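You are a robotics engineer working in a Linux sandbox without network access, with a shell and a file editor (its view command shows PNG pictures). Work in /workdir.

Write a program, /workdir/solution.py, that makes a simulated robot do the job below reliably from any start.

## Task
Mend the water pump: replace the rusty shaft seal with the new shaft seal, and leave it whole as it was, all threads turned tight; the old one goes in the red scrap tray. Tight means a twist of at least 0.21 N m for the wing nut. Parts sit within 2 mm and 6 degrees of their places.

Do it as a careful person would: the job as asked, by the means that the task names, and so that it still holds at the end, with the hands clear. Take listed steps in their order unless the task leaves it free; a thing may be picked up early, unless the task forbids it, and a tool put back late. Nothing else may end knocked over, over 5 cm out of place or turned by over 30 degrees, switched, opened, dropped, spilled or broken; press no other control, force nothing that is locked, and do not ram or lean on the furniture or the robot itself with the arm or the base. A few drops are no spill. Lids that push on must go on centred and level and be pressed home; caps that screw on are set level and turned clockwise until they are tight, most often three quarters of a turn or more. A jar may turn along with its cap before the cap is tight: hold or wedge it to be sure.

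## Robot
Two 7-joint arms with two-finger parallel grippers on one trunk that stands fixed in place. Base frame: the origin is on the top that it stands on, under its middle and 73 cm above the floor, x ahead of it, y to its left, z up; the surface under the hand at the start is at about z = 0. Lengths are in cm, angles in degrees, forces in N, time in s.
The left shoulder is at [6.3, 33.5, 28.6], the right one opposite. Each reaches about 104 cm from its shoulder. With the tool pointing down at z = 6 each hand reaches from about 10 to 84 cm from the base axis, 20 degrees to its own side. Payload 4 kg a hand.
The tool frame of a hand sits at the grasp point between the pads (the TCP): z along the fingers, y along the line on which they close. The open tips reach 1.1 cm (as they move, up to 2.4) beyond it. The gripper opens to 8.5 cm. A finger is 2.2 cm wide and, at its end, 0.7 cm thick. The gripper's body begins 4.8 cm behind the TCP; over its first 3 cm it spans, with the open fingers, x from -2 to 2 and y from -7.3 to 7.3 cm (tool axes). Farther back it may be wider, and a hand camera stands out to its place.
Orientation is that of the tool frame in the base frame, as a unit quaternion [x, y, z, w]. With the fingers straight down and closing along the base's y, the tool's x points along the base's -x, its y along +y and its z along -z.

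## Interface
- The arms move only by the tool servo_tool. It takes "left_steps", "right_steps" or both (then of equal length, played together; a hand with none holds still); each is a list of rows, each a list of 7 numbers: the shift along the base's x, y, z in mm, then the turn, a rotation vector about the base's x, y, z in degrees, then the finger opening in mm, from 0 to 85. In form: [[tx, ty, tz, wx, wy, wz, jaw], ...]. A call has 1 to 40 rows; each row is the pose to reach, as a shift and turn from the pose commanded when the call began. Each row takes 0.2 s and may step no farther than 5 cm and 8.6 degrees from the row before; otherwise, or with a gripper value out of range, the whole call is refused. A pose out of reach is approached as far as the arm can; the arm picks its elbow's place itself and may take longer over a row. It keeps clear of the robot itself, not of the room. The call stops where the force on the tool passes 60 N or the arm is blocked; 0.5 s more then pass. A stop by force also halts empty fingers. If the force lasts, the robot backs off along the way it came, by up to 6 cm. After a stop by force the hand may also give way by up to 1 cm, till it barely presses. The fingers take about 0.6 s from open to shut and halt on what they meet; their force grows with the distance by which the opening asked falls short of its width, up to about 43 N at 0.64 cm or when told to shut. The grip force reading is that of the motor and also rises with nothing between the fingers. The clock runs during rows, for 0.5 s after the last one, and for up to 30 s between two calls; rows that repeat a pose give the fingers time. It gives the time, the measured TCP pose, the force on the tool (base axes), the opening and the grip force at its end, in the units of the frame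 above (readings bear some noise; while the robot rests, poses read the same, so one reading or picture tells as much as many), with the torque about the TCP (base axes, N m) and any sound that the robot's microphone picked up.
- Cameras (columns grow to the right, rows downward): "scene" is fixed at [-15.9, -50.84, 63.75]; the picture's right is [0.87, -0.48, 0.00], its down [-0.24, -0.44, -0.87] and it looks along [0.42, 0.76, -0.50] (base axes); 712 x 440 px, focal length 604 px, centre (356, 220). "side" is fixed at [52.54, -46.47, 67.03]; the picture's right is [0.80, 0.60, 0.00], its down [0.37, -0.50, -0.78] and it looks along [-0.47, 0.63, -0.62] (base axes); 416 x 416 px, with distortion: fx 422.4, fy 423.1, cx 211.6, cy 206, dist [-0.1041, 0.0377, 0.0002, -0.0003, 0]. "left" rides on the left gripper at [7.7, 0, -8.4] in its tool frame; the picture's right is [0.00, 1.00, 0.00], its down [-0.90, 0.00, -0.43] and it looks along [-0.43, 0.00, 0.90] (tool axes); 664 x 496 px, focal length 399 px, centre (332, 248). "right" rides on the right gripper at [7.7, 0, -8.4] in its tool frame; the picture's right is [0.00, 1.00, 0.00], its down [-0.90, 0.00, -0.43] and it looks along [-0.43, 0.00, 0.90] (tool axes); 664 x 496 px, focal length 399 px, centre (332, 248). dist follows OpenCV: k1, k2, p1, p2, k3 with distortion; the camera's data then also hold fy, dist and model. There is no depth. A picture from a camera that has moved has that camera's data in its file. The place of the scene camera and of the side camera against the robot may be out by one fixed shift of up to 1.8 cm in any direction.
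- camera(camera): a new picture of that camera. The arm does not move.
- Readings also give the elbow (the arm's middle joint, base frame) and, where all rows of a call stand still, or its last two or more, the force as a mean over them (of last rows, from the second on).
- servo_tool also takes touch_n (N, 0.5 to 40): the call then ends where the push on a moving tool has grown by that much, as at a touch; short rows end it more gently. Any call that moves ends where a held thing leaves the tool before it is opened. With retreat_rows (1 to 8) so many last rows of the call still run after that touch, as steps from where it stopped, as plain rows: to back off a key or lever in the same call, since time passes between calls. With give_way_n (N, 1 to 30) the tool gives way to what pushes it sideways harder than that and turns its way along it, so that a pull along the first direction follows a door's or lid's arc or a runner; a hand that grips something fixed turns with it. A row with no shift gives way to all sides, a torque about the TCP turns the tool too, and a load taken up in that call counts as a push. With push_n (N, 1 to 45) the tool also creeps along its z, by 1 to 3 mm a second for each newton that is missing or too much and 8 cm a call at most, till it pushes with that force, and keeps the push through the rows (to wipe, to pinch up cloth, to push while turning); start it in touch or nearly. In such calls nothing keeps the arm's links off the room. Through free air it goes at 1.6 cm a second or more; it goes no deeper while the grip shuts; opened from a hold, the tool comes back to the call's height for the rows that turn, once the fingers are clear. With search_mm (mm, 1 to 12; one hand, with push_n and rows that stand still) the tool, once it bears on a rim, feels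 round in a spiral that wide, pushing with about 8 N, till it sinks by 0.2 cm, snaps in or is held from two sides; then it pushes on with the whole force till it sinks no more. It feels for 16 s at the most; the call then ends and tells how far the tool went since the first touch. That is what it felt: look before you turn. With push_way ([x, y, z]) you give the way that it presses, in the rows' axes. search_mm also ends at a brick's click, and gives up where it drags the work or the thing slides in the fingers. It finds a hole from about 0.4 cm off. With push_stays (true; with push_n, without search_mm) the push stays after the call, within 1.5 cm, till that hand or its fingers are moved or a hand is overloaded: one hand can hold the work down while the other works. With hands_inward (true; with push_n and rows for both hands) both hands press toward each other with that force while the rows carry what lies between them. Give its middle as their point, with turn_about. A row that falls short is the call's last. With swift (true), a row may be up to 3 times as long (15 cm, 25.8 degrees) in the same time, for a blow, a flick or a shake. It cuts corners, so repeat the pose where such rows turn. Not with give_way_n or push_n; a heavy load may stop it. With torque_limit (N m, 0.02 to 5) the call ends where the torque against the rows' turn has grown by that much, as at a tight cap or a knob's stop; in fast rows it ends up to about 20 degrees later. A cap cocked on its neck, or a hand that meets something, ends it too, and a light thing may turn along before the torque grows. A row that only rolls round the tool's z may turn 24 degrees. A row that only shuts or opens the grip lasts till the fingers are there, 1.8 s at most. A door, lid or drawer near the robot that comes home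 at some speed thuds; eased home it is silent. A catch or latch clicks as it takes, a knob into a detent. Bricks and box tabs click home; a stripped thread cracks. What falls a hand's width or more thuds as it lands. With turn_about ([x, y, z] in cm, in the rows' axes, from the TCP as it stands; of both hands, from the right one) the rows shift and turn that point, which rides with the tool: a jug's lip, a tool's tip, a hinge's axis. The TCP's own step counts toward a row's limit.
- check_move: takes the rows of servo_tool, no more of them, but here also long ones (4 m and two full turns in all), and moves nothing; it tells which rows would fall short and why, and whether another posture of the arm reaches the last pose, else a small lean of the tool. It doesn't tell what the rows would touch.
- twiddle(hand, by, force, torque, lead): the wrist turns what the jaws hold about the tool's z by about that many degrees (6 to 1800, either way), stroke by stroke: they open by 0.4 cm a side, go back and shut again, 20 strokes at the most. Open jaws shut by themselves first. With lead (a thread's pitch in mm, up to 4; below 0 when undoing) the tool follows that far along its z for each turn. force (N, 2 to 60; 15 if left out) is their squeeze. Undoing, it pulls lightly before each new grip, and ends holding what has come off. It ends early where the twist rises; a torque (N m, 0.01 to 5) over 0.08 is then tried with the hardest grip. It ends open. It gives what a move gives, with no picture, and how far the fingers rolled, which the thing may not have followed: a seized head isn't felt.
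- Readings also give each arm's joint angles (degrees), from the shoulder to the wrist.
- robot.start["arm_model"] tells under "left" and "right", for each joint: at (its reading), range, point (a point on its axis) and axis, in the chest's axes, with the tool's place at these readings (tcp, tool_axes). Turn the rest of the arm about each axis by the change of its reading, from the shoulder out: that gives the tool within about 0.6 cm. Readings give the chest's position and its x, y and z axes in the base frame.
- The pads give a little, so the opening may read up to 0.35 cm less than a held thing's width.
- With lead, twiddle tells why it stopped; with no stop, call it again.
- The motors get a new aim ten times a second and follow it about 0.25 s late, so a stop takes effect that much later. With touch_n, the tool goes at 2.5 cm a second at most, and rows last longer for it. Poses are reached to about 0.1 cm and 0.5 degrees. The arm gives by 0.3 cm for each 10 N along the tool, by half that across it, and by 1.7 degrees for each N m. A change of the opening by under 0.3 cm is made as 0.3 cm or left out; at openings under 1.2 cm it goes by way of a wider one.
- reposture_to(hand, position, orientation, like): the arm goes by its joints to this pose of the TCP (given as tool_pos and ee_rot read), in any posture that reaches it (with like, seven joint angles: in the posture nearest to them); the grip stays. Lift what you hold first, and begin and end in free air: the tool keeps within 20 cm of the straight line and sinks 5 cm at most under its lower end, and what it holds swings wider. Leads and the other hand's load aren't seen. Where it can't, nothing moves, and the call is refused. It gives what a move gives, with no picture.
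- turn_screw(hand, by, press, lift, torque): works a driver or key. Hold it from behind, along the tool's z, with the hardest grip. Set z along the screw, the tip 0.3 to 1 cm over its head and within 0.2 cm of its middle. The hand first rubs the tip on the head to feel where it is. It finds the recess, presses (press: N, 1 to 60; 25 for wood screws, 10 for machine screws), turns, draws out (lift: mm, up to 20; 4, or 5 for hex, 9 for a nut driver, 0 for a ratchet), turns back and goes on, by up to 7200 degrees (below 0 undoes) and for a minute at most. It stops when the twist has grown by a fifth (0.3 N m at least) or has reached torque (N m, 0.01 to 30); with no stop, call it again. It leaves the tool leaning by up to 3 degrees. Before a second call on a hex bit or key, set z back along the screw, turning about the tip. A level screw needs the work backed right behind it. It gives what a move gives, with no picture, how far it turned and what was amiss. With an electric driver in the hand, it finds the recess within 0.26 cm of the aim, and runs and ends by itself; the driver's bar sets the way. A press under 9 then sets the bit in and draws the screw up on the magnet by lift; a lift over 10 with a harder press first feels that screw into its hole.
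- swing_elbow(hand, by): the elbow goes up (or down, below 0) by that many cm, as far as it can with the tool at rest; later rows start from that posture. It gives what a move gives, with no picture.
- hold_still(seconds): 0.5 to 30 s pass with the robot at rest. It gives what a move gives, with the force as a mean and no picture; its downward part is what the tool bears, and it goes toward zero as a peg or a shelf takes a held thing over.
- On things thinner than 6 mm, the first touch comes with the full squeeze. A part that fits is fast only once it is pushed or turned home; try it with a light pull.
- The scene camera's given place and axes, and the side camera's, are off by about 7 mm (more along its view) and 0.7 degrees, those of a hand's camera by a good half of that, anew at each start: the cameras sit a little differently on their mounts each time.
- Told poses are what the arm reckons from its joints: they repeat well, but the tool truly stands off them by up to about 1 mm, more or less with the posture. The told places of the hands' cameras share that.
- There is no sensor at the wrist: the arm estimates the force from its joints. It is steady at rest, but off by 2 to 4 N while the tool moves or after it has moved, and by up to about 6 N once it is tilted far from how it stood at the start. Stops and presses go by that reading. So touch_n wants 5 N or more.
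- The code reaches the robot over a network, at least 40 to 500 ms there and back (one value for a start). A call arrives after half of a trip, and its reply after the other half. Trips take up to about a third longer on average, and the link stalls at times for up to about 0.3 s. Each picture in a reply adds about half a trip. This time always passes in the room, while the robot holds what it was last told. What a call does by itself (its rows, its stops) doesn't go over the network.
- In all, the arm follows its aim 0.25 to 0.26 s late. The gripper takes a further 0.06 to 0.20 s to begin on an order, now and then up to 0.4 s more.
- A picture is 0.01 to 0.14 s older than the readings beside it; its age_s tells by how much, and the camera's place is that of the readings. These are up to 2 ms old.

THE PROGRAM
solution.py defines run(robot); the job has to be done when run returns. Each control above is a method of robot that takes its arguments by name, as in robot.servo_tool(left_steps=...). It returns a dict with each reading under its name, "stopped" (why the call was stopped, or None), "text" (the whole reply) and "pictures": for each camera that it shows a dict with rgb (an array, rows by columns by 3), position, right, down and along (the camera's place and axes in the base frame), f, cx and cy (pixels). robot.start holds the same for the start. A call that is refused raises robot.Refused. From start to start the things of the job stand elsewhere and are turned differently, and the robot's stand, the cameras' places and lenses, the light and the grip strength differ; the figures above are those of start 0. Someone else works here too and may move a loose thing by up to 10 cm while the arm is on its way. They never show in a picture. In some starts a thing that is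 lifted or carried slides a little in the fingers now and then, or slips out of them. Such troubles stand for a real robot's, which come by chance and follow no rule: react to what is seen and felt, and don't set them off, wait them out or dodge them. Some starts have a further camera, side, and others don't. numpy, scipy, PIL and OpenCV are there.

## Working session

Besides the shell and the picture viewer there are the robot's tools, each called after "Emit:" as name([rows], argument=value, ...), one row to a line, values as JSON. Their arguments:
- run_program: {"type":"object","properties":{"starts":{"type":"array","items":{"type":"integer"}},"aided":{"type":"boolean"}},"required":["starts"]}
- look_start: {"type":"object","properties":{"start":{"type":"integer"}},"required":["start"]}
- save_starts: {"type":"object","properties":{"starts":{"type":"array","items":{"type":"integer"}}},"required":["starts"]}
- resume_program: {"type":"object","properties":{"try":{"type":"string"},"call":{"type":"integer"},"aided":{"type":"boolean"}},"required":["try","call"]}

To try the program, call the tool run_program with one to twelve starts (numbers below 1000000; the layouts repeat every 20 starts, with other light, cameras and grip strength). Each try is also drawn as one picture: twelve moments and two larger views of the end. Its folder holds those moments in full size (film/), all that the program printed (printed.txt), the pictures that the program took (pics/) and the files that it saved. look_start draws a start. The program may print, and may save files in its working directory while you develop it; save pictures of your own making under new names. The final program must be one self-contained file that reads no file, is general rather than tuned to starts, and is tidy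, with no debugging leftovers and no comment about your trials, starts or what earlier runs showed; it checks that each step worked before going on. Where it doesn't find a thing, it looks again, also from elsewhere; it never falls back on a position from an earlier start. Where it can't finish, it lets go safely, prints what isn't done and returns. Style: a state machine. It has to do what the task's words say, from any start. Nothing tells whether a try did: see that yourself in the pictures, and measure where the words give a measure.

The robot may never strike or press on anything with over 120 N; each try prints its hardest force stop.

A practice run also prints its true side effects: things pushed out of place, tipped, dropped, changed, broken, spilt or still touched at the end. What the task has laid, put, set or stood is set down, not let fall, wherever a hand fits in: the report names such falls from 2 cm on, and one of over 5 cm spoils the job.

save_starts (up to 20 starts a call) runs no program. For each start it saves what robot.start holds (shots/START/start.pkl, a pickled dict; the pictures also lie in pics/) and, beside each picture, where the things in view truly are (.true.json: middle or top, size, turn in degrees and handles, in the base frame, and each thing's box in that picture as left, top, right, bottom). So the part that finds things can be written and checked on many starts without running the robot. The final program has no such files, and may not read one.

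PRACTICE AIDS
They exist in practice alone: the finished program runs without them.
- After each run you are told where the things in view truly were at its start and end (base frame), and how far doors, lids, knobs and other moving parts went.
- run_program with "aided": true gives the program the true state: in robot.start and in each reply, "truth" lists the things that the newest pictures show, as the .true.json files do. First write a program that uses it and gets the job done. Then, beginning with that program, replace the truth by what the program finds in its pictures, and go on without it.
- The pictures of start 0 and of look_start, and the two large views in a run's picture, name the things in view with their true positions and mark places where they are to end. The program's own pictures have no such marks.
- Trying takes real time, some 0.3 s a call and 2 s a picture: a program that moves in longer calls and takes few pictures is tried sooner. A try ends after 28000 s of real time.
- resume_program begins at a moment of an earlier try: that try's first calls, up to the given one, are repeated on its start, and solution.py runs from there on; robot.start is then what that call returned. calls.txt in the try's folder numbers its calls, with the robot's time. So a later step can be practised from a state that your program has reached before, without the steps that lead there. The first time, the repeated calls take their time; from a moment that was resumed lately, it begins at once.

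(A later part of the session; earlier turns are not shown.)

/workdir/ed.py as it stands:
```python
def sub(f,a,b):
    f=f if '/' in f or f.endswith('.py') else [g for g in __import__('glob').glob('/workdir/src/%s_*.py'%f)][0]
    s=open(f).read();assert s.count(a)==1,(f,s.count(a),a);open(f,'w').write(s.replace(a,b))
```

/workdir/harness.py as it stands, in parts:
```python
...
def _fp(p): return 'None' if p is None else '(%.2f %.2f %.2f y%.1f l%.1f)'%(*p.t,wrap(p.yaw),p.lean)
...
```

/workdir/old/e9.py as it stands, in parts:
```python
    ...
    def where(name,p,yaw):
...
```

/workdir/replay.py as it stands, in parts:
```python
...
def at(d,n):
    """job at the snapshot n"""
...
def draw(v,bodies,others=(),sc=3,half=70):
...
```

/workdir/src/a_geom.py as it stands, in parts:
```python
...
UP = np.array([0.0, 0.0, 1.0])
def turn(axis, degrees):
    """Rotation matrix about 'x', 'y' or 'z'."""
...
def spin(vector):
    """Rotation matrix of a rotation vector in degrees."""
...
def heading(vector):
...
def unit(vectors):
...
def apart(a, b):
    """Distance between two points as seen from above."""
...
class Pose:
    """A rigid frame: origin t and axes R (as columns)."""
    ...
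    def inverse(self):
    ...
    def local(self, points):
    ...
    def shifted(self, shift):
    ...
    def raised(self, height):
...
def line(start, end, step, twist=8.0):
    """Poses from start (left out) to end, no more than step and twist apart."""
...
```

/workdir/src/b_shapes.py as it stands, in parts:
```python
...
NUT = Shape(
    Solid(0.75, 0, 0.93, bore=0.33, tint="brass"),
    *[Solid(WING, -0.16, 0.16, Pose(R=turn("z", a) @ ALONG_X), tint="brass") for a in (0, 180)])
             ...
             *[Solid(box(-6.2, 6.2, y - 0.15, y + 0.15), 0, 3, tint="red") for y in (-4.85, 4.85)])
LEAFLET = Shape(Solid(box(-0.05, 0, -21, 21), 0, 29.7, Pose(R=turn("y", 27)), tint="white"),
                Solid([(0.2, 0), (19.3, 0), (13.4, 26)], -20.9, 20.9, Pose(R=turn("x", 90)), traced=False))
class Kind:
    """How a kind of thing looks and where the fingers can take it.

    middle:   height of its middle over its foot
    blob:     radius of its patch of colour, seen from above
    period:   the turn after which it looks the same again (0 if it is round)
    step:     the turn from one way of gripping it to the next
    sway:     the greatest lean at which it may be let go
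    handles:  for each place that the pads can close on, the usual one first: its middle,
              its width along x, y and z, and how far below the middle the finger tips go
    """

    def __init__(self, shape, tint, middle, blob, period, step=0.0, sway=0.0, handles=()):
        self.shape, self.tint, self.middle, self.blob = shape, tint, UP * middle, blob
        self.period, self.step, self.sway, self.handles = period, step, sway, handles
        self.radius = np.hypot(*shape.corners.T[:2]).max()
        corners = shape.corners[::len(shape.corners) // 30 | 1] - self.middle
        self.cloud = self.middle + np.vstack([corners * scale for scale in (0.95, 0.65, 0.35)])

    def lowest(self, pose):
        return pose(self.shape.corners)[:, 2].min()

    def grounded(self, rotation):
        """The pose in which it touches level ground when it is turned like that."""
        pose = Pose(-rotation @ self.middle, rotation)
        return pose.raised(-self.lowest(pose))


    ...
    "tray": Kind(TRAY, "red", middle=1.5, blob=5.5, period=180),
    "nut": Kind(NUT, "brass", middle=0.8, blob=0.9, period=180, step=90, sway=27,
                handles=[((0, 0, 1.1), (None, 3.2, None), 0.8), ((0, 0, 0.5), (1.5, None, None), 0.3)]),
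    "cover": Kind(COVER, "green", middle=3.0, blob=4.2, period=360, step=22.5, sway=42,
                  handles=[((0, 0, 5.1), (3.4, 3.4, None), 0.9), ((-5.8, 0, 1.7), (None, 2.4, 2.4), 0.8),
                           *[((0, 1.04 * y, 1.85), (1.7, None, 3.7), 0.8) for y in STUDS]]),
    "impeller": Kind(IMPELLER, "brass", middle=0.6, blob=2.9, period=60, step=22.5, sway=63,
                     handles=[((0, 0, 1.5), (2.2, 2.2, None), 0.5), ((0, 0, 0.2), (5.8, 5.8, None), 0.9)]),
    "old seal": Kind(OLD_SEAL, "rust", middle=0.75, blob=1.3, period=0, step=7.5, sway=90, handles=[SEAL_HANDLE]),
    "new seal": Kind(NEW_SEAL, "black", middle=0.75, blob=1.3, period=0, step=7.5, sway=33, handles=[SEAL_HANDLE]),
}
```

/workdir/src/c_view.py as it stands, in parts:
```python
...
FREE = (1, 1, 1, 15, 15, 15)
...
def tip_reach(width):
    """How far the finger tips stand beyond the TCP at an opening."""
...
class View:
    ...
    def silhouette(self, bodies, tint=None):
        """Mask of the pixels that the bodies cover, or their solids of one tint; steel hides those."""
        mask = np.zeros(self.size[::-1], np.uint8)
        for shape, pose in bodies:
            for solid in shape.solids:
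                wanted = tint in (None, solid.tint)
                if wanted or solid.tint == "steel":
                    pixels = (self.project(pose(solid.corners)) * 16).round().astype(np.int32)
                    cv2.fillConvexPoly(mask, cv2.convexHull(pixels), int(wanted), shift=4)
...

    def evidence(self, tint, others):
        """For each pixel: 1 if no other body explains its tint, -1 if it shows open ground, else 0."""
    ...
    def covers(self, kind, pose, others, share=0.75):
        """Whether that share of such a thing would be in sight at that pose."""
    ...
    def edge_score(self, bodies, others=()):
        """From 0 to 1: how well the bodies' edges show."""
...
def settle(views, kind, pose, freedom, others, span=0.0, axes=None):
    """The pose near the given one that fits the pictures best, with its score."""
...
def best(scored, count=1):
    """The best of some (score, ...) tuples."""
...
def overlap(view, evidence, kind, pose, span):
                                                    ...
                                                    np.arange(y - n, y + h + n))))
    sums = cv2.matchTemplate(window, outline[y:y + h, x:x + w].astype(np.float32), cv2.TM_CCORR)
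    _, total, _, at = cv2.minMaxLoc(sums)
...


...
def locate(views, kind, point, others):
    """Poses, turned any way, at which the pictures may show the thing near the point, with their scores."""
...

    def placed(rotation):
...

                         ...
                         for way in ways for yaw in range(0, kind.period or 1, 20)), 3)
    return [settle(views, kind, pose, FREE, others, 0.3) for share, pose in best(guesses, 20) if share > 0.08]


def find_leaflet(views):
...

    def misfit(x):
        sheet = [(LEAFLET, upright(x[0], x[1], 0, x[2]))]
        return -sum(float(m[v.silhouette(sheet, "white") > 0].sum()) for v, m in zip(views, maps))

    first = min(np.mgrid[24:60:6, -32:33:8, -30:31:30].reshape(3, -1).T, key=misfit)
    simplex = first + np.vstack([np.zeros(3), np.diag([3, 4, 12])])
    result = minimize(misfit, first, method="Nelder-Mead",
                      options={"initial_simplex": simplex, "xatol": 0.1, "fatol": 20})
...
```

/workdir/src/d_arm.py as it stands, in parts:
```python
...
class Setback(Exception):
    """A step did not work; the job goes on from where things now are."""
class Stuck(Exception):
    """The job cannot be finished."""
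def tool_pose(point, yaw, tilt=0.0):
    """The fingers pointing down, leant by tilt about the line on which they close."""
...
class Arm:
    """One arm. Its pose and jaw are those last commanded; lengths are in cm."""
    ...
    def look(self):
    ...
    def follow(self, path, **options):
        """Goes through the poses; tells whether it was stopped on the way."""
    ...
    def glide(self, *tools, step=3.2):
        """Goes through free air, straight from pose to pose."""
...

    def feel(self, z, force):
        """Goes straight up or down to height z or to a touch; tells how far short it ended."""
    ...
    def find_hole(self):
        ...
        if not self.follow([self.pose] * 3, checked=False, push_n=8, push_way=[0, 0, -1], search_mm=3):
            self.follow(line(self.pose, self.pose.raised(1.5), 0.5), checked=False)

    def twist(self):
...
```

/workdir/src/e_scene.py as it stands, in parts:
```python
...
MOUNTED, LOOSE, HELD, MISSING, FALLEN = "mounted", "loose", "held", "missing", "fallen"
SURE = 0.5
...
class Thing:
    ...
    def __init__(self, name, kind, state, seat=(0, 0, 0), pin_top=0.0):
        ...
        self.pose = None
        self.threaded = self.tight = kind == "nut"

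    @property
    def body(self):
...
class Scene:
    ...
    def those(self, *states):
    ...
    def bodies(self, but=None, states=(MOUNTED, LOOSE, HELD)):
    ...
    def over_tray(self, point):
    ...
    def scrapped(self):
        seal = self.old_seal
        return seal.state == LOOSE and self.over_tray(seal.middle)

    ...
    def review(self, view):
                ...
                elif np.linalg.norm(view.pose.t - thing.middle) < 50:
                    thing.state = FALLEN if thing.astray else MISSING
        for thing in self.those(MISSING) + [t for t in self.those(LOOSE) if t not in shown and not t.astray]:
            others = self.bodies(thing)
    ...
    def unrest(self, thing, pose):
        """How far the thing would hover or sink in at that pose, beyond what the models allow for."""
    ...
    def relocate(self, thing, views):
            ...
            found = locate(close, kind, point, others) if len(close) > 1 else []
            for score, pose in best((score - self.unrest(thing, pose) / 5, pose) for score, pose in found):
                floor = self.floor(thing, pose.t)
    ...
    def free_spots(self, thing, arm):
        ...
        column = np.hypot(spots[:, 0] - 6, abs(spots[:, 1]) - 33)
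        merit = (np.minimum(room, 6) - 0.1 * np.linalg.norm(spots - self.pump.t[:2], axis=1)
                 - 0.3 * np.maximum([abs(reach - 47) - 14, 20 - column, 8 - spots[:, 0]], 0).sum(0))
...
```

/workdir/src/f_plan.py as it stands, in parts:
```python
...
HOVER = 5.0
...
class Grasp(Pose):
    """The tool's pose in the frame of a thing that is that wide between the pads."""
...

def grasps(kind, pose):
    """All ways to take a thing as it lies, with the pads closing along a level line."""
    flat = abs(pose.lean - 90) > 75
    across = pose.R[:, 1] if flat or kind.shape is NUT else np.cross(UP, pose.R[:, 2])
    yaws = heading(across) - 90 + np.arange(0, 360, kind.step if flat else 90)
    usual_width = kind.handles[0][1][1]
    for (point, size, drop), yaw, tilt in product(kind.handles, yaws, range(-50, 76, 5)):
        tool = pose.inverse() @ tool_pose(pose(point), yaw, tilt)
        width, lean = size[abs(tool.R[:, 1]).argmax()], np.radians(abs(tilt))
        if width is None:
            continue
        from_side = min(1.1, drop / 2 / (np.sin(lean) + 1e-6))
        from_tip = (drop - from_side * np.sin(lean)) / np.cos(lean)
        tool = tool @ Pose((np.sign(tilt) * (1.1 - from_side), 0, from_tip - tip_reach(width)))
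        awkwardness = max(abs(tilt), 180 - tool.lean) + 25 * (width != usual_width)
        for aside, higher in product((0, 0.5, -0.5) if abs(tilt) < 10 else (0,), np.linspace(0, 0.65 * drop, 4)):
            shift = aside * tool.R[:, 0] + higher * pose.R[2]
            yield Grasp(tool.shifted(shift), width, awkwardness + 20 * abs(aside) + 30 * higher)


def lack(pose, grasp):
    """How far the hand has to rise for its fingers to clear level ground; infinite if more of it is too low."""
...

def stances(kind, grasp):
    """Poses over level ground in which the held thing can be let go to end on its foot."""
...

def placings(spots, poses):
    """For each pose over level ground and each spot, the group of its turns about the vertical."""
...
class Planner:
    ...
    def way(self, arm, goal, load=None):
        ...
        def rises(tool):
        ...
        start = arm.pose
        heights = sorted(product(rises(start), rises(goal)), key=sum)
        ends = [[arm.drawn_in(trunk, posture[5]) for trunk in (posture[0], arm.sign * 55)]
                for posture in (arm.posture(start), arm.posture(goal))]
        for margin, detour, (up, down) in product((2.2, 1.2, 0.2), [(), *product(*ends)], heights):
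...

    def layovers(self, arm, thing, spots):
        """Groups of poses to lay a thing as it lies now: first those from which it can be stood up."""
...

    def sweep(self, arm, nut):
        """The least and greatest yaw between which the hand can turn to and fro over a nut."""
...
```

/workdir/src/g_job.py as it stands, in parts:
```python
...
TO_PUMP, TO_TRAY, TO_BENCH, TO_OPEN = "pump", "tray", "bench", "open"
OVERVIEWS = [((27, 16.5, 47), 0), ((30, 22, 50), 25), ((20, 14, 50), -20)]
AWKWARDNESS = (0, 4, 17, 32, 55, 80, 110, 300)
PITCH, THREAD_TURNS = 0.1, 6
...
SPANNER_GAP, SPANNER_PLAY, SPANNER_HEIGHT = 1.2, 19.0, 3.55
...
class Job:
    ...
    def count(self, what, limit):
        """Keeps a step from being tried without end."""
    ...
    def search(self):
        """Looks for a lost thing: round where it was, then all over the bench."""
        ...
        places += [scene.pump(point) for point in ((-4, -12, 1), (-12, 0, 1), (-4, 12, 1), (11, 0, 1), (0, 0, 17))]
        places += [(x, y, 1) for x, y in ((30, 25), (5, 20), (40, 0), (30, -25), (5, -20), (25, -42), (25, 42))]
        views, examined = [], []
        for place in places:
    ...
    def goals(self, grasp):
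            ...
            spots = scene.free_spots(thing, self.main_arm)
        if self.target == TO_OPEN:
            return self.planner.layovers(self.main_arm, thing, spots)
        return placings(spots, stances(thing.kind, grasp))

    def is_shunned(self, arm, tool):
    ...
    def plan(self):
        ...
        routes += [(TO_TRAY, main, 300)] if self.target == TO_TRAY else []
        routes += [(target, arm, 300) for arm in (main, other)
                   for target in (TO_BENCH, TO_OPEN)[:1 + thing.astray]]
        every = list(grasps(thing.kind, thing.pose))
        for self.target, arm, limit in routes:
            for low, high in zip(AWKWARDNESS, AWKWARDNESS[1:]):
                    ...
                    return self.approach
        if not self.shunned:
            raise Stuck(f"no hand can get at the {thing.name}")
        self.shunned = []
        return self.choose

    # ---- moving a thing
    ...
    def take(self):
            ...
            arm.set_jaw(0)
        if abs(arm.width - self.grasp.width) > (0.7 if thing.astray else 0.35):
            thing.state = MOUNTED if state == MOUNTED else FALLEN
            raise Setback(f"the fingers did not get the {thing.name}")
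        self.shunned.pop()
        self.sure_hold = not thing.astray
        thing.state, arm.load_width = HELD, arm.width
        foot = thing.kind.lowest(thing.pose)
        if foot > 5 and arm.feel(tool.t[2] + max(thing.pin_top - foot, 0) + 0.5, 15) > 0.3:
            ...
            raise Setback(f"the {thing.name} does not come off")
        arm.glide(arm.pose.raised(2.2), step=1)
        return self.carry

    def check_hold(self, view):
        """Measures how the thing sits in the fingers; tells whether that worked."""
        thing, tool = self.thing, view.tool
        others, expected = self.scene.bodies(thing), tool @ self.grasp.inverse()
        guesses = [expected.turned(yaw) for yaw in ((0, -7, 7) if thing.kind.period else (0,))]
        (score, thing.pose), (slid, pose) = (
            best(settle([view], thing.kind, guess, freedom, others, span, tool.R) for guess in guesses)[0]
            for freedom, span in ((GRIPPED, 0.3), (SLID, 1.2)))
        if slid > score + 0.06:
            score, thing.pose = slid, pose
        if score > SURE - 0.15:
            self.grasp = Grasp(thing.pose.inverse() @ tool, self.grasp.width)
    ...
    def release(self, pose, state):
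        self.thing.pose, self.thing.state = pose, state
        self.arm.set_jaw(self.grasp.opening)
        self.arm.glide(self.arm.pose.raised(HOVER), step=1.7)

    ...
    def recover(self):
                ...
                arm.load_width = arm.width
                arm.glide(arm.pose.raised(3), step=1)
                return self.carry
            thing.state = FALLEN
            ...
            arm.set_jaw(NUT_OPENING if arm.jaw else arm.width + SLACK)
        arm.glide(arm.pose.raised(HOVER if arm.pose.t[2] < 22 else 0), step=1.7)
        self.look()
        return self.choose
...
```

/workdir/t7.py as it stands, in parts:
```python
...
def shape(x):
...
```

```bash
cd /workdir; cat > drops.py <<'E'
import sys,re,glob,os
num=lambda s:[float(x) for x in re.findall(r'-?\d+\.?\d*',s)]
for d in sorted(sum((glob.glob(f'/workdir/runs/{a}') for a in sys.argv[1:]),[]),key=lambda d:num(d)):
    T=[l.strip() for l in open(d+'/printed.txt').read().split('\n') if l];o='';on=False
    for l in T:
        l=l.replace(' wing nut',' nut')
        if l.startswith('DROP'): a=num(l);o+='\n  DROP %s(%.0f,%.0f,%.0f) '%(l[5:].split('(')[0],*a[:3]);on=l[5:].split(' (')[0]
        elif not on: 
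            if l.startswith('Giving'): o+='\n  '+l
        elif l.startswith('[search]'): o+='S'+l.split()[1]+' '
        elif ' relocate ' in l:
            if 'fallen' in l or 'missing' in l: o+='no '
            else: a=num(l.split('(')[1]);o+='@(%.0f,%.0f,%.1f l%.0f s%.2f%s) '%(*a[:3],a[4],a[5],' ERR%.1f tl%.0f'%(max(map(abs,a[6:9])),a[10]) if len(a)>10 and (max(map(abs,a[6:9]))>.6 or abs(a[10]-a[4])>12) else '')
        elif l.startswith('[approach]'):
            if on in l: o+='a'
            else: o+=' => next';on=False
        elif l.startswith('[take]'): a=num(l.split('(')[1]);o+='T%s(%s %s t%.0f w%.1f) '%(l.split()[1],l.split()[4][0],l.split(' (')[0].split()[-1],180-a[4],a[5]-1.3)
        elif l.startswith('[carry]'): o+='c%s '%l.split()[-1]
        elif l.startswith('[recover]'): o+='R%s '%l.split()[-1]
        elif l.startswith('[set_down]'): o+='D(t%.0f) '%(180-num(l.split('(')[1])[4])
        elif l.startswith('[mount]'): o+='M '
        elif ' hold ' in l: o+='h%s(l%.0f/%s) '%(l.split()[2][0],num(l.split('(')[1])[4],l.split('tl')[-1] if 'tl' in l else '')
        elif re.match(r'\w+: ',l) and 'lost what' not in l: o+='!'+l[:40]+' '
        elif l.startswith('Giving'): o+=l
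    print(os.path.basename(d),o.replace('Rw0.00 ','').replace('take: the fingers did not get the','miss'))
E
python3 drops.py '023_*'
```

```text
023_start41 
  DROP first nut (24,-13,21) S#71 @(31,-24,0.6 l89 s0.75) aT#86(l bench t20 w3.2) !miss first  S#92 @(33,-24,1.1 l125 s0.74) aT#107(l open t15 w3.2) cw3.20 hT(l124/120) D(t15) S#118 @(30,-22,1.2 l125 s0.74) aT#132(l open t35 w3.2) !miss first  S#138 @(29,-23,0.6 l90 s0.74) aT#152(l bench t25 w3.2) !miss first  Rw1.44 S#158 @(26,-22,1.2 l123 s0.75) aT#172(l open t20 w3.2) !miss first  !recover: the left arm fell short Rw1.28 !recover: the left arm fell short Rw1.28 S#179 @(27,-22,0.6 l89 s0.70) aT#193(l bench t20 w3.2) !miss first  Rw1.76 S#199 @(26,-23,0.7 l93 s0.74) aT#216(l bench t45 w3.2) !miss first  Rw1.68 S#222 @(27,-23,0.0 l0 s0.76)  => next
  DROP second nut (31,-14,17) S#287 @(31,-23,0.7 l92 s0.75) aT#302(l bench t25 w3.2) !miss second Rw1.72 S#308 @(31,-24,0.7 l91 s0.76) aT#322(l bench t0 w3.2) !miss second Rw1.72 S#328 @(31,-25,0.7 l90 s0.73) aT#343(l bench t25 w3.2) !miss second Rw1.44 S#349 @(46,-26,5.3 l55 s0.62 ERR14.0 tl0) Giving up: no hand can get at the second nut.
023_start43 
  DROP first nut (33,-16,10) S#74 @(33,-16,0.0 l0 s0.70)  => next
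  DROP second nut (28,1,26) S#139 @(27,1,14.1 l1 s0.64) aT#153(l bench t0 w3.2) cw3.17 hT(l0/1) D(t1) S#165 @(13,-9,0.0 l0 s0.71)  => next
  DROP impeller (15,-1,12) S#211 @(15,-0,0.0 l0 s0.67)  => next
  DROP rusty seal (29,3,24) S#239 @(33,13,0.0 l0 s0.88) aT#262(l tray t5 w2.6) cw2.56 hT(l0/0) D(t5)  => next
  DROP new seal (23,-18,12) S#290 @(23,-18,0.0 l0 s0.84) aT#304(l pump t0 w2.6) cw2.39 hT(l0/0) M  => next
  DROP first nut (32,-14,14) S#369 @(13,-9,-0.0 l0 s0.72) aT#390(l pump t0 w3.2) cw3.17 hT(l0/1) M  => next
023_start44 
  DROP first nut (24,-19,16) S#71 @(24,-16,-0.0 l0 s0.74)  => next
  DROP cover (34,5,24) S#150 @(31,7,0.0 l0 s0.66)  => next
  DROP rusty seal (21,-2,21) S#194 @(20,-1,0.6 l0 s0.78) aaT#236(r bench t20 w2.5) cw2.57 hT(l0/0) D(t20) aT#260(l tray t5 w2.6) cw2.40 hT(l0/0) D(t5) Giving up: no hand can get at the new seal.
023_start45 
  DROP first nut (20,3,20) S#69 @(20,3,-0.0 l0 s0.70)  => next
  DROP second nut (25,-14,22) S#132 @(41,-23,0.7 l90 s0.75) aT#156(l bench t45 w3.2) !miss second Rw0.35 S#162 @(42,-23,0.2 l18 s0.72) aT#177(l bench t10 w1.5) cw1.51 hT(l0/12) D(t8) S#190 @(9,-12,-0.0 l0 s0.69)  => next
  DROP cover (25,-19,26) S#217 @(24,-33,-0.0 l0 s0.82)  => next
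  DROP impeller (30,8,8) S#244 @(30,8,-0.0 l0 s0.71)  => next
  DROP rusty seal (18,14,15) S#272 @(18,14,0.4 l0 s0.77)  => next
  DROP first nut (24,-16,24) S#353 @(11,-13,0.6 l91 s0.71) Giving up: no hand can get at the first nut.
023_start46 
  DROP cover (19,-17,37) S#144 @(30,-23,0.0 l0 s0.80)  => next
  DROP rusty seal (18,-3,18) S#193 @(21,7,1.7 l90 s0.70)  => next
  DROP new seal (16,-24,18) S#220 @(14,-24,2.0 l90 s0.72) Giving up: no hand can get at the new seal.
023_start48 
  DROP cover (21,-10,28) S#146 S#200 no no Giving up: could not find the cover anywhere.
023_start49 
  DROP first nut (21,-16,17) S#72 @(11,-13,0.0 l0 s0.75)  => next
  DROP second nut (18,-6,14) S#138 @(21,-8,1.2 l125 s0.74) Giving up: no hand can get at the second nut.
023_start53 
  DROP second nut (27,-5,24) S#122 no no S#181 no no no Giving up: could not find the second nut anywhere.
023_start56 
  DROP second nut (29,-6,24) S#131 S#187 no @(-8,-10,1.8 l180 s0.70) a!approach: there is no free way Rw2.76 a!approach: there is no free way Rw2.76 a!approach: there is no free way Rw2.76 a!approach: there is no free way Rw2.76 a!approach: there is no free way Rw2.76 Giving up: could not stand the second nut up.
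023_start57 
  DROP rusty seal (28,-1,20) S#182 @(28,0,-0.0 l0 s0.86) aT#199(l tray t0 w2.5) cw2.55 hT(l0/0) D(t0)  => next
  DROP new seal (23,-14,15) S#226 @(23,-14,7.8 l1 s0.83) aT#240(l bench t0 w2.7) cw2.52 hT(l0/1) D(t1) S#252 @(14,-14,-0.0 l0 s0.87) aT#267(l pump t0 w2.6) cw2.44 hT(l0/0) M  => next
  DROP impeller (39,7,12) S#296 @(38,5,1.0 l22 s0.71) aT#310(l bench t10 w2.2) cw2.15 hT(l0/0) D(t12) S#323 @(8,-13,-0.0 l0 s0.70) aT#337(l pump t0 w2.3) cw2.03 hT(l0/0) M  => next
  DROP second nut (39,3,8) S#405 @(38,2,-0.0 l0 s0.73) aT#419(l pump t0 w3.2) cw3.16 hT(l0/0) M 
```

```bash
cd /workdir && cat > t12.py <<'E'
from replay import *
import replay
ims=[]
_lc=replay.locate
def lc(views,kind,point,others):
    r=_lc(views,kind,point,others)
    print(' locate',point,len(views),[(round(s,2),_fp(p),round(j.scene.unrest(j.thing,p),2),round(np.mean([v.edge_score([(kind.shape,p)],others) for v in views]),2)) for s,p in best(r,2)])
    p=best(r)[0][1] if r else Pose(point)
    for v in (views*2)[:3]: ims.append(draw(v,[(kind.shape,p)],others,sc=2,half=60))
    return r
replay.locate=lc
_lk=Arm.look
def lk(a):
    v=_lk(a);v.raw=a.robot._r.raw;V.append(v);return v
Arm.look=lk
for d,n in (('023_start41',349),('023_start53',122)):
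    j,name=at(d,n);V=[]
    try: j.search()
    except (_Stop,Setback) as e: print(e)
P=Pose((17.5,7.1,.4))
for v in [v for v in V if v.covers(j.thing.kind,P,j.scene.bodies(j.thing),.3)][:3]:
    ims.append(draw(v,[(NUT,P)],[],sc=2,half=60));v.raw=v.raw.copy();v.raw[v.evidence('brass',j.scene.bodies(j.thing))>0]=(0,255,0);ims.append(draw(v,[(NUT,P)],[],sc=2,half=60))
ims+=[ims[0]*0]*(-len(ims)%6)
cv2.imwrite('v/a.png',np.vstack([np.hstack(ims[i:i+6]) for i in range(0,len(ims),6)]))
E
python3 t12.py | sed 's/np.float64//g'
```

```text
[search] #349 t0 cpu1 left second wing nut bench (29.57 -24.99 7.81 y8.3 l155.0) w2.72
 locate [ 46.   -27.25   6.8 ] 3 [((0.64), '(46.13 -26.39 5.06 y-66.0 l46.3)', (0.88), (0.45)), ((0.63), '(46.11 -26.58 4.93 y40.3 l36.6)', (0.7), (0.45))]
[search] #122 t857 cpu14 left second wing nut bench (27.83 -4.68 24.16 y127.2 l179.7) w1.29
   pic15 review scrap tray loose -> loose (20.90 7.07 -0.00 y83.7 l0.1) s0.72 err [ 0.2  -0.03 -0.  ] ty174 tl0
   pic16 review scrap tray loose -> loose (20.65 7.10 -0.00 y83.6 l0.1) s0.73 err [-0.05  0.   -0.  ] ty174 tl0
 locate [18.   7.5  1.8] 3 [((0.42), '(17.17 8.05 1.06 y-77.3 l93.9)', (0.17), (0.34)), ((0.41), '(17.37 8.26 1.17 y-88.6 l105.0)', (0.0), (0.29))]
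 locate [19.75  7.    2.8 ] 3 [((0.4), '(17.65 7.94 1.03 y-86.3 l72.5)', 0.0, (0.25)), ((0.4), '(17.36 8.27 1.18 y-88.4 l105.2)', (0.01), (0.29))]
 locate [21.75  6.75  4.8 ] 3 [((0.29), '(19.13 6.47 1.88 y-90.2 l63.1)', (0.46), (0.19)), ((0.25), '(19.39 6.63 2.92 y-86.2 l93.0)', (0.99), (0.18))]
 locate [18.   7.5  1.8] 3 [((0.42), '(17.17 8.05 1.06 y-77.3 l93.9)', (0.17), (0.34)), ((0.41), '(17.37 8.26 1.17 y-88.6 l105.0)', (0.0), (0.29))]
 locate [19.75  7.    2.8 ] 3 [((0.4), '(17.65 7.94 1.03 y-86.3 l72.5)', 0.0, (0.25)), ((0.4), '(17.36 8.27 1.18 y-88.4 l105.2)', (0.01), (0.29))]
 locate [21.75  6.75  4.8 ] 3 [((0.29), '(19.13 6.47 1.88 y-90.2 l63.1)', (0.46), (0.19)), ((0.25), '(19.39 6.63 2.92 y-86.2 l93.0)', (0.99), (0.18))]
```

View /workdir/v/a.png

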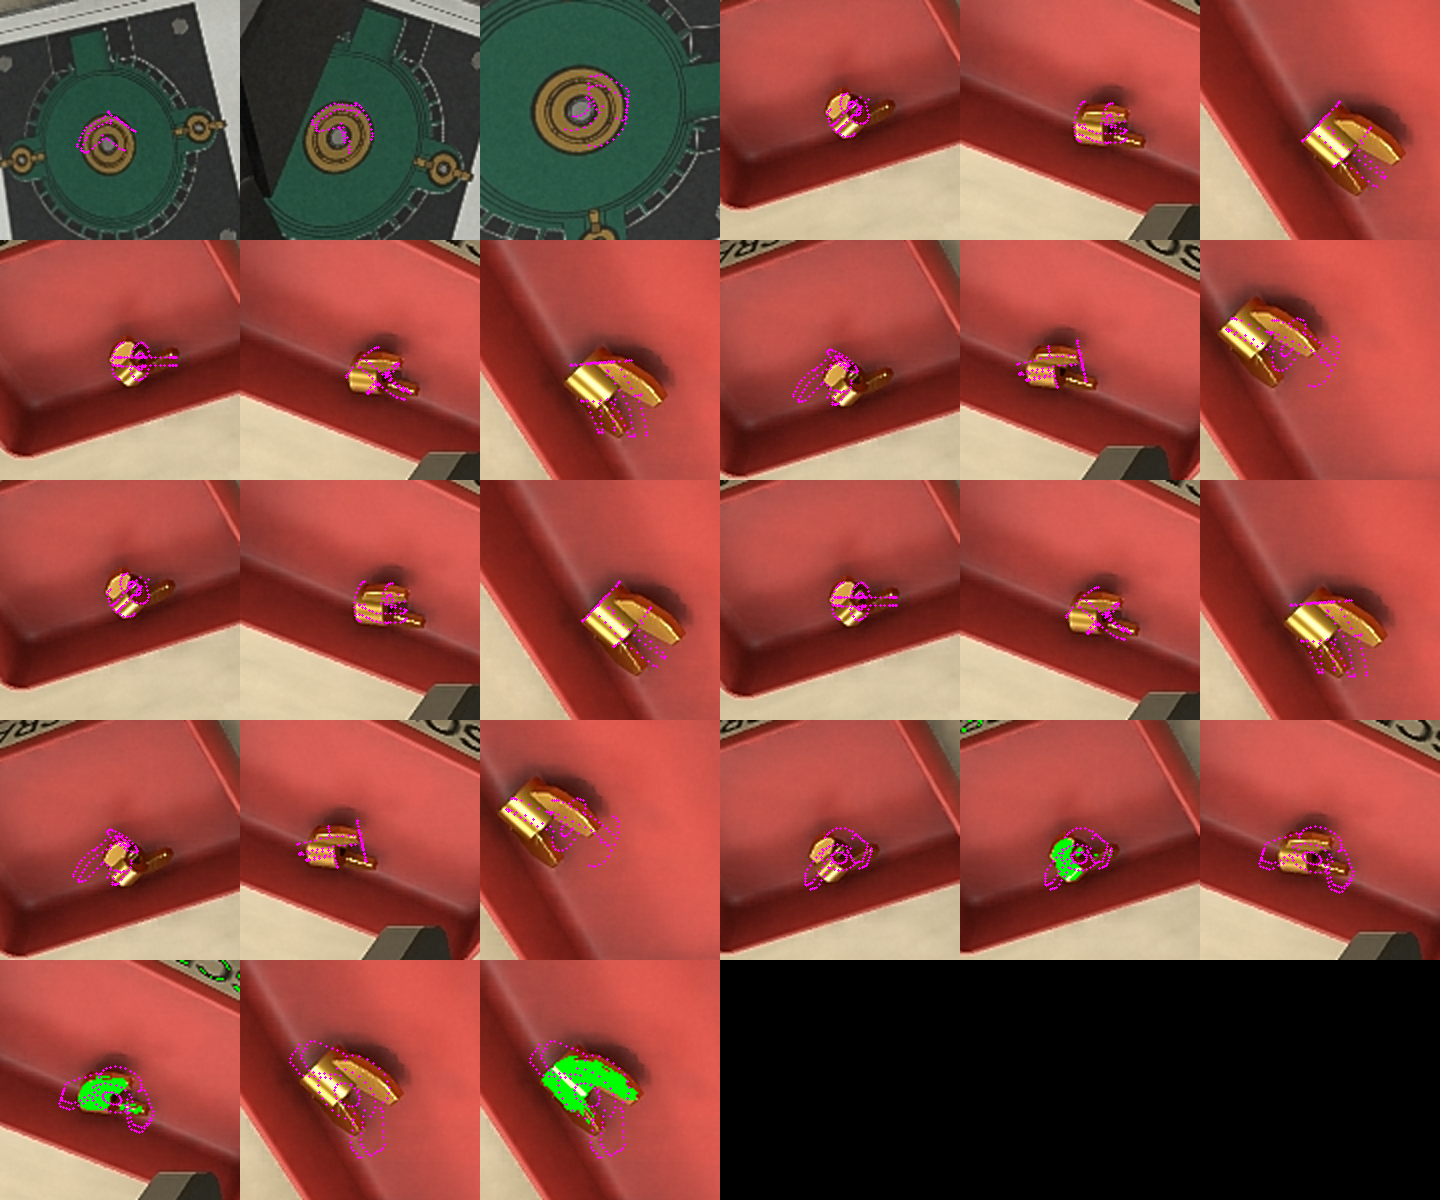

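```bash
cd /workdir && cp -r src old/src_023 && python3 - <<'E'
from ed import sub
import re
# --- shapes
sub('b','''Kind(NUT, "brass", middle=0.8, blob=0.9, period=180, step=90, sway=27,
                handles=[((0, 0, 1.1), (None, 3.2, None), 0.8), ((0, 0, 0.5), (1.5, None, None), 0.3)]),''',
'''Kind(NUT, "brass", middle=0.8, blob=0.9, period=180, step=30, sway=36,
                handles=[((0, 0, 1.1), (0, 3.2, 0), 0.8), ((0, 0, 0.55), (1.5, 3.2, 2.6), 0.35)]),''')
sub('b','''[((0, 0, 5.1), (3.4, 3.4, None), 0.9), ((-5.8, 0, 1.7), (None, 2.4, 2.4), 0.8),
                           *[((0, 1.04 * y, 1.85), (1.7, None, 3.7), 0.8)''','''[((0, 0, 5.1), (3.4, 3.4, 0), 0.9), ((-5.8, 0, 1.7), (0, 2.4, 2.4), 0.8),
                           *[((0, 1.04 * y, 1.85), (1.7, 0, 3.7), 0.8)''')
sub('b','(2.2, 2.2, None), 0.5), ((0, 0, 0.2), (5.8, 5.8, None), 0.9)','(2.2, 2.2, 0), 0.5), ((0, 0, 0.2), (5.8, 5.8, 0), 0.9)')
sub('b','step=7.5, sway=33,','step=7.5, sway=45,')
sub('b','step=7.5, sway=90,','step=7.5, sway=180,')
sub('b','''    handles:  for each place that the pads can close on, the usual one first: its middle,
              its width along x, y and z, and how far below the middle the finger tips go
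''','''    handles:  for each place that the pads can close on, the usual one first: its middle, its width
              along x, y and z (0 where they can't), and how far below the middle the finger tips go
''')
sub('b','''Pose(R=turn("y", 27)), tint="white")''','''Pose(R=turn("y", 27)), tint="print")''')
# --- view
sub('c','''        """Mask of the pixels that the bodies cover, or their solids of one tint; steel hides those."""''',
'''        """Mask of the pixels that the bodies cover, or only those that may show a tint."""''')
sub('c','wanted = tint in (None, solid.tint)','wanted = tint is None or solid.tint in (tint, "print")')
sub('c','v.silhouette(sheet, "white")','v.silhouette(sheet, "print")')
sub('c','''    return [settle(views, kind, pose, FREE, others, 0.3) for share, pose in best(guesses, 20) if share > 0.08]
''','''    found = [settle(views, kind, pose, FREE, others, 0.3) for share, pose in best(guesses, 20) if share > 0.08]
    for nudges in np.random.default_rng(0).normal(0, 25, (4, 60, 3)):
        if found and SURE - 0.2 < best(found)[0][0] < SURE + 0.15:
            guesses = [placed(spin(nudge) @ pose.R) for _, pose in best(found, 2) for nudge in nudges]
            found += [settle(views, kind, pose, FREE, others, 0.3) for _, pose in best(guesses, 12)]
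    return found
''')
sub('c','''    sums = cv2.matchTemplate(window, outline''','''    sums = cv2.matchTemplate(np.where(window, window, -0.3), outline''')
# --- scene
sub('e','''        self.threaded = self.tight = kind == "nut"
''','''        self.threaded = self.tight = kind == "nut"
        self.dropped = False
''')
sub('e','''        return seal.state == LOOSE and self.over_tray(seal.middle)''','''        return seal.state == LOOSE and self.over_tray(seal.middle) and not seal.dropped''')
sub('e','np.linalg.norm(spots - self.pump.t[:2], axis=1)','np.linalg.norm(spots - self.pump(2 * thing.seat.t)[:2], axis=1)')
sub('e','self.unrest(thing, pose) / 5','self.unrest(thing, pose) / 4')
# --- plan
s=open('src/f_plan.py').read()
a=s.index('def grasps(');b=s.index('def lack(')
s=s[:a]+'''def grasps(kind, pose):
    """All ways to take a thing as it lies, with the pads closing along a level line."""
    flat = abs(pose.lean - 90) > 75
    across = pose.R[:, 1] if flat else np.cross(UP, pose.R[:, 2])
    yaws = heading(across) - 90 + np.arange(0, 360, kind.step if flat else 15)
    for (rank, (point, size, drop)), yaw, tilt in product(enumerate(kind.handles), yaws, range(-50, 66, 5)):
        tool = pose.inverse() @ tool_pose(pose(point), yaw, tilt)
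        closing, lean = tool.R[:, 1] * np.sign(size), np.radians(abs(tilt))
        if np.linalg.norm(closing) < 0.89:
            continue
        width = np.linalg.norm(unit(closing) * size)
        from_side = min(1.1, drop / 2 / (np.sin(lean) + 1e-6))
        from_tip = (drop - from_side * np.sin(lean)) / np.cos(lean)
        tool = tool @ Pose((np.sign(tilt) * (1.1 - from_side), 0, from_tip - tip_reach(width)))
        awkwardness = max(abs(tilt), 180 - tool.lean) + 25 * (rank > 0) + 40 * abs(size - width).min()
        for aside, higher in product((0, 0.5, -0.5) if abs(tilt) < 10 else (0,), np.linspace(0, 0.65 * drop, 4)):
            shift = aside * tool.R[:, 0] + higher * pose.R[2]
            yield Grasp(tool.shifted(shift), width, awkwardness + 20 * abs(aside) + 30 * higher)


'''+s[b:]
a=s.index('def stances(');b=s.index('def placings(')
s=s[:a]+'''def stances(kind, grasp, sway):
    """Poses over level ground, leant by up to sway, in which the held thing can be let go."""
    axis = unit(np.cross(UP, grasp.R[:, 2]))
    leans = np.unique(np.minimum(np.arange(0, sway + 1, 9), int(180 - grasp.lean)))
    poses = [kind.grounded(spin(lean * axis)) for lean in leans]
    return [pose.raised(lack(pose, grasp)) for pose in poses if lack(pose, grasp) < 0.6]


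def misfit(kind, grasp):
    """How far the pads would stand off the thing, or sink into it, in that grasp."""
    x, y, z = grasp.local(kind.shape.points).T
    between = y[(abs(x) < 1.1) & (z < tip_reach(grasp.width))]
    return abs(abs(between).max(initial=0) - grasp.width / 2)


'''+s[b:]
a=s.index('    def layovers(');b=s.index('    def sweep(')
s=s[:a]+s[b:]
open('src/f_plan.py','w').write(s)
sub('c','''    def misfit(x):
        sheet''','''    def cost(x):
        sheet''')
sub('c','key=misfit)','key=cost)')
sub('c','minimize(misfit,','minimize(cost,')
sub('f','''        heights = sorted(product(rises(start), rises(goal)), key=sum)
''','''        heights = sorted(product(rises(start), rises(goal)),
                         key=lambda h: sum(h) + 3 * max(start.t[2] + h[0], goal.t[2] + h[1]))
''')
# --- job
sub('g','''        if self.target == TO_OPEN:
            return self.planner.layovers(self.main_arm, thing, spots)
        return placings(spots, stances(thing.kind, grasp))
''','''        return placings(spots, stances(thing.kind, grasp, 180 if self.target == TO_OPEN else thing.kind.sway))
''')
sub('g','''                    if self.target == TO_OPEN:
                        self.count(f"stand the {thing.name} up", 5)
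''','')
sub('g','''        routes += [(target, arm, 300) for arm in (main, other)
                   for target in (TO_BENCH, TO_OPEN)[:1 + thing.astray]]
''','''        routes += [(target, arm, 300) for arm in (main, other)
                   for target in (TO_BENCH, TO_OPEN)[:1 + thing.astray]]
        routes.sort(key=lambda route: sum(arm is route[1] for arm, _ in self.shunned) // 3)
''')
sub('g','''        if not self.shunned:
            raise Stuck(f"no hand can get at the {thing.name}")
        self.shunned = []
        return self.choose
''','''        return self.make_room

    def make_room(self):
        """Where no grasp is left: moves a neighbour away, or allows those that failed once more."""
        thing, scene, tried = self.thing, self.scene, self.shunned
        self.shunned = []
        if thing is scene.old_seal and scene.over_tray(thing.middle):
            thing.dropped = False
            return self.choose
        for nearness, self.thing in best((t.kind.radius - apart(t.middle, thing.middle), t)
                                         for t in scene.those(LOOSE) if t not in (thing, scene.tray)):
            if nearness > -7:
                self.target = TO_BENCH
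                return self.plan
        if not tried:
            raise Stuck(f"no hand can get at the {thing.name}")
        return self.choose
''')
sub('g','''        if abs(arm.width - self.grasp.width) > (0.7 if thing.astray else 0.35):
            thing.state = MOUNTED if state == MOUNTED else FALLEN
            raise Setback(f"the fingers did not get the {thing.name}")
        self.shunned.pop()
        self.sure_hold = not thing.astray
        thing.state, arm.load_width = HELD, arm.width
''','''        self.sure_hold = abs(arm.width - self.grasp.width) < 0.35 and not thing.astray
        if arm.jaw or arm.width < 0.2 or state == MOUNTED and not self.sure_hold:
            thing.state = MOUNTED if state == MOUNTED else FALLEN
            raise Setback(f"the fingers did not get the {thing.name}")
        thing.state, arm.load_width, self.shunned = HELD, arm.width, []
''')
sub('g','''        arm.glide(arm.pose.raised(2.2), step=1)
        return self.carry
''','''        arm.glide(arm.pose.raised(2.2), step=1)
        return self.carry if self.sure_hold else self.find_hold

    def find_hold(self):
        """Looks how a thing that may have tumbled as the fingers shut now sits between them."""
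        arm, kind = self.arm, self.thing.kind
        view = arm.look()
        middle = (view.tool @ self.grasp.inverse())(kind.middle)
        found = [(score, Grasp(pose.inverse() @ view.tool, arm.width))
                 for score, pose in locate([view], kind, middle, self.scene.bodies(self.thing))]
        found = [(score - misfit(kind, grasp) / 4, grasp) for score, grasp in found]
        _, self.grasp = best([*found, (SURE - 0.1, Grasp(self.grasp, arm.width))])[0]
        return self.carry
''')
sub('g','''        self.thing.pose, self.thing.state = pose, state
''','''        self.thing.pose, self.thing.state, self.thing.dropped = pose, state, False
''')
sub('g','''            thing.state = FALLEN
        if arm.jaw <= SPANNER_GAP:''','''            thing.state, thing.dropped = FALLEN, True
        if arm.jaw <= SPANNER_GAP:''')
sub('g','''        arm.glide(arm.pose.raised(HOVER if arm.pose.t[2] < 22 else 0), step=1.7)
''','''        arm.lift(HOVER if arm.pose.t[2] < 22 else 0)
''')
sub('g','''                arm.glide(arm.pose.raised(3), step=1)
''','''                arm.lift(3)
''')
sub('g','''        self.arm.glide(self.arm.pose.raised(HOVER), step=1.7)''','''        self.arm.lift(HOVER)''')
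sub('d','''            self.follow(line(self.pose, self.pose.raised(1.5), 0.5), checked=False)
''','''            self.lift(1.5)
''')
sub('d','''    def feel(self, z, force):''','''    def lift(self, height):
        """Backs off upward, as far as it can."""
        self.follow(line(self.pose, self.pose.raised(height), 1.4), checked=False)

    def feel(self, z, force):''')
sub('g','''        places += [(x, y, 1) for x, y in ((30, 25), (5, 20), (40, 0), (30, -25), (5, -20), (25, -42), (25, 42))]
''','''        places += [(x, y, 1) for x, y in BENCH_TOUR]
''')
sub('g','''AWKWARDNESS = ''','''BENCH_TOUR = [(5, -20), (-8, -14), (30, -25), (25, -42), (48, -38), (40, 0),
              (30, 25), (48, 35), (25, 42), (5, 20), (-8, 14)]
AWKWARDNESS = ''')
E
python3 t12.py | sed 's/np.float64//g' | grep -v review
```

```text
[search] #349 t0 cpu1 left second wing nut bench (29.57 -24.99 7.81 y8.3 l155.0) w2.72
 locate [ 32.25 -25.5    0.8 ] 3 [((0.7), '(32.36 -25.82 0.02 y44.5 l1.2)', 0.0, (0.51)), ((0.7), '(32.38 -25.82 0.02 y-135.7 l1.2)', 0.0, (0.52))]
[search] #122 t857 cpu13 left second wing nut bench (27.83 -4.68 24.16 y127.2 l179.7) w1.29
 locate [18.   7.5  1.8] 3 [((0.43), '(17.22 8.08 1.05 y-74.8 l94.9)', (0.09), (0.35)), ((0.43), '(16.98 8.07 1.04 y-72.0 l104.6)', (0.32), (0.3))]
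 locate [19.75  7.    2.8 ] 3 [((0.45), '(17.15 8.03 1.05 y-73.3 l91.6)', 0.0, (0.39)), ((0.44), '(17.11 8.13 1.12 y-77.5 l104.7)', (0.25), (0.33))]
 locate [21.75  6.75  4.8 ] 3 []
 locate [18.   7.5  1.8] 3 [((0.43), '(17.22 8.08 1.05 y-74.8 l94.9)', (0.09), (0.35)), ((0.43), '(16.98 8.07 1.04 y-72.0 l104.6)', (0.32), (0.3))]
 locate [19.75  7.    2.8 ] 3 [((0.45), '(17.15 8.03 1.05 y-73.3 l91.6)', 0.0, (0.39)), ((0.44), '(17.11 8.13 1.12 y-77.5 l104.7)', (0.25), (0.33))]
 locate [21.75  6.75  4.8 ] 3 []
the left arm fell short
```

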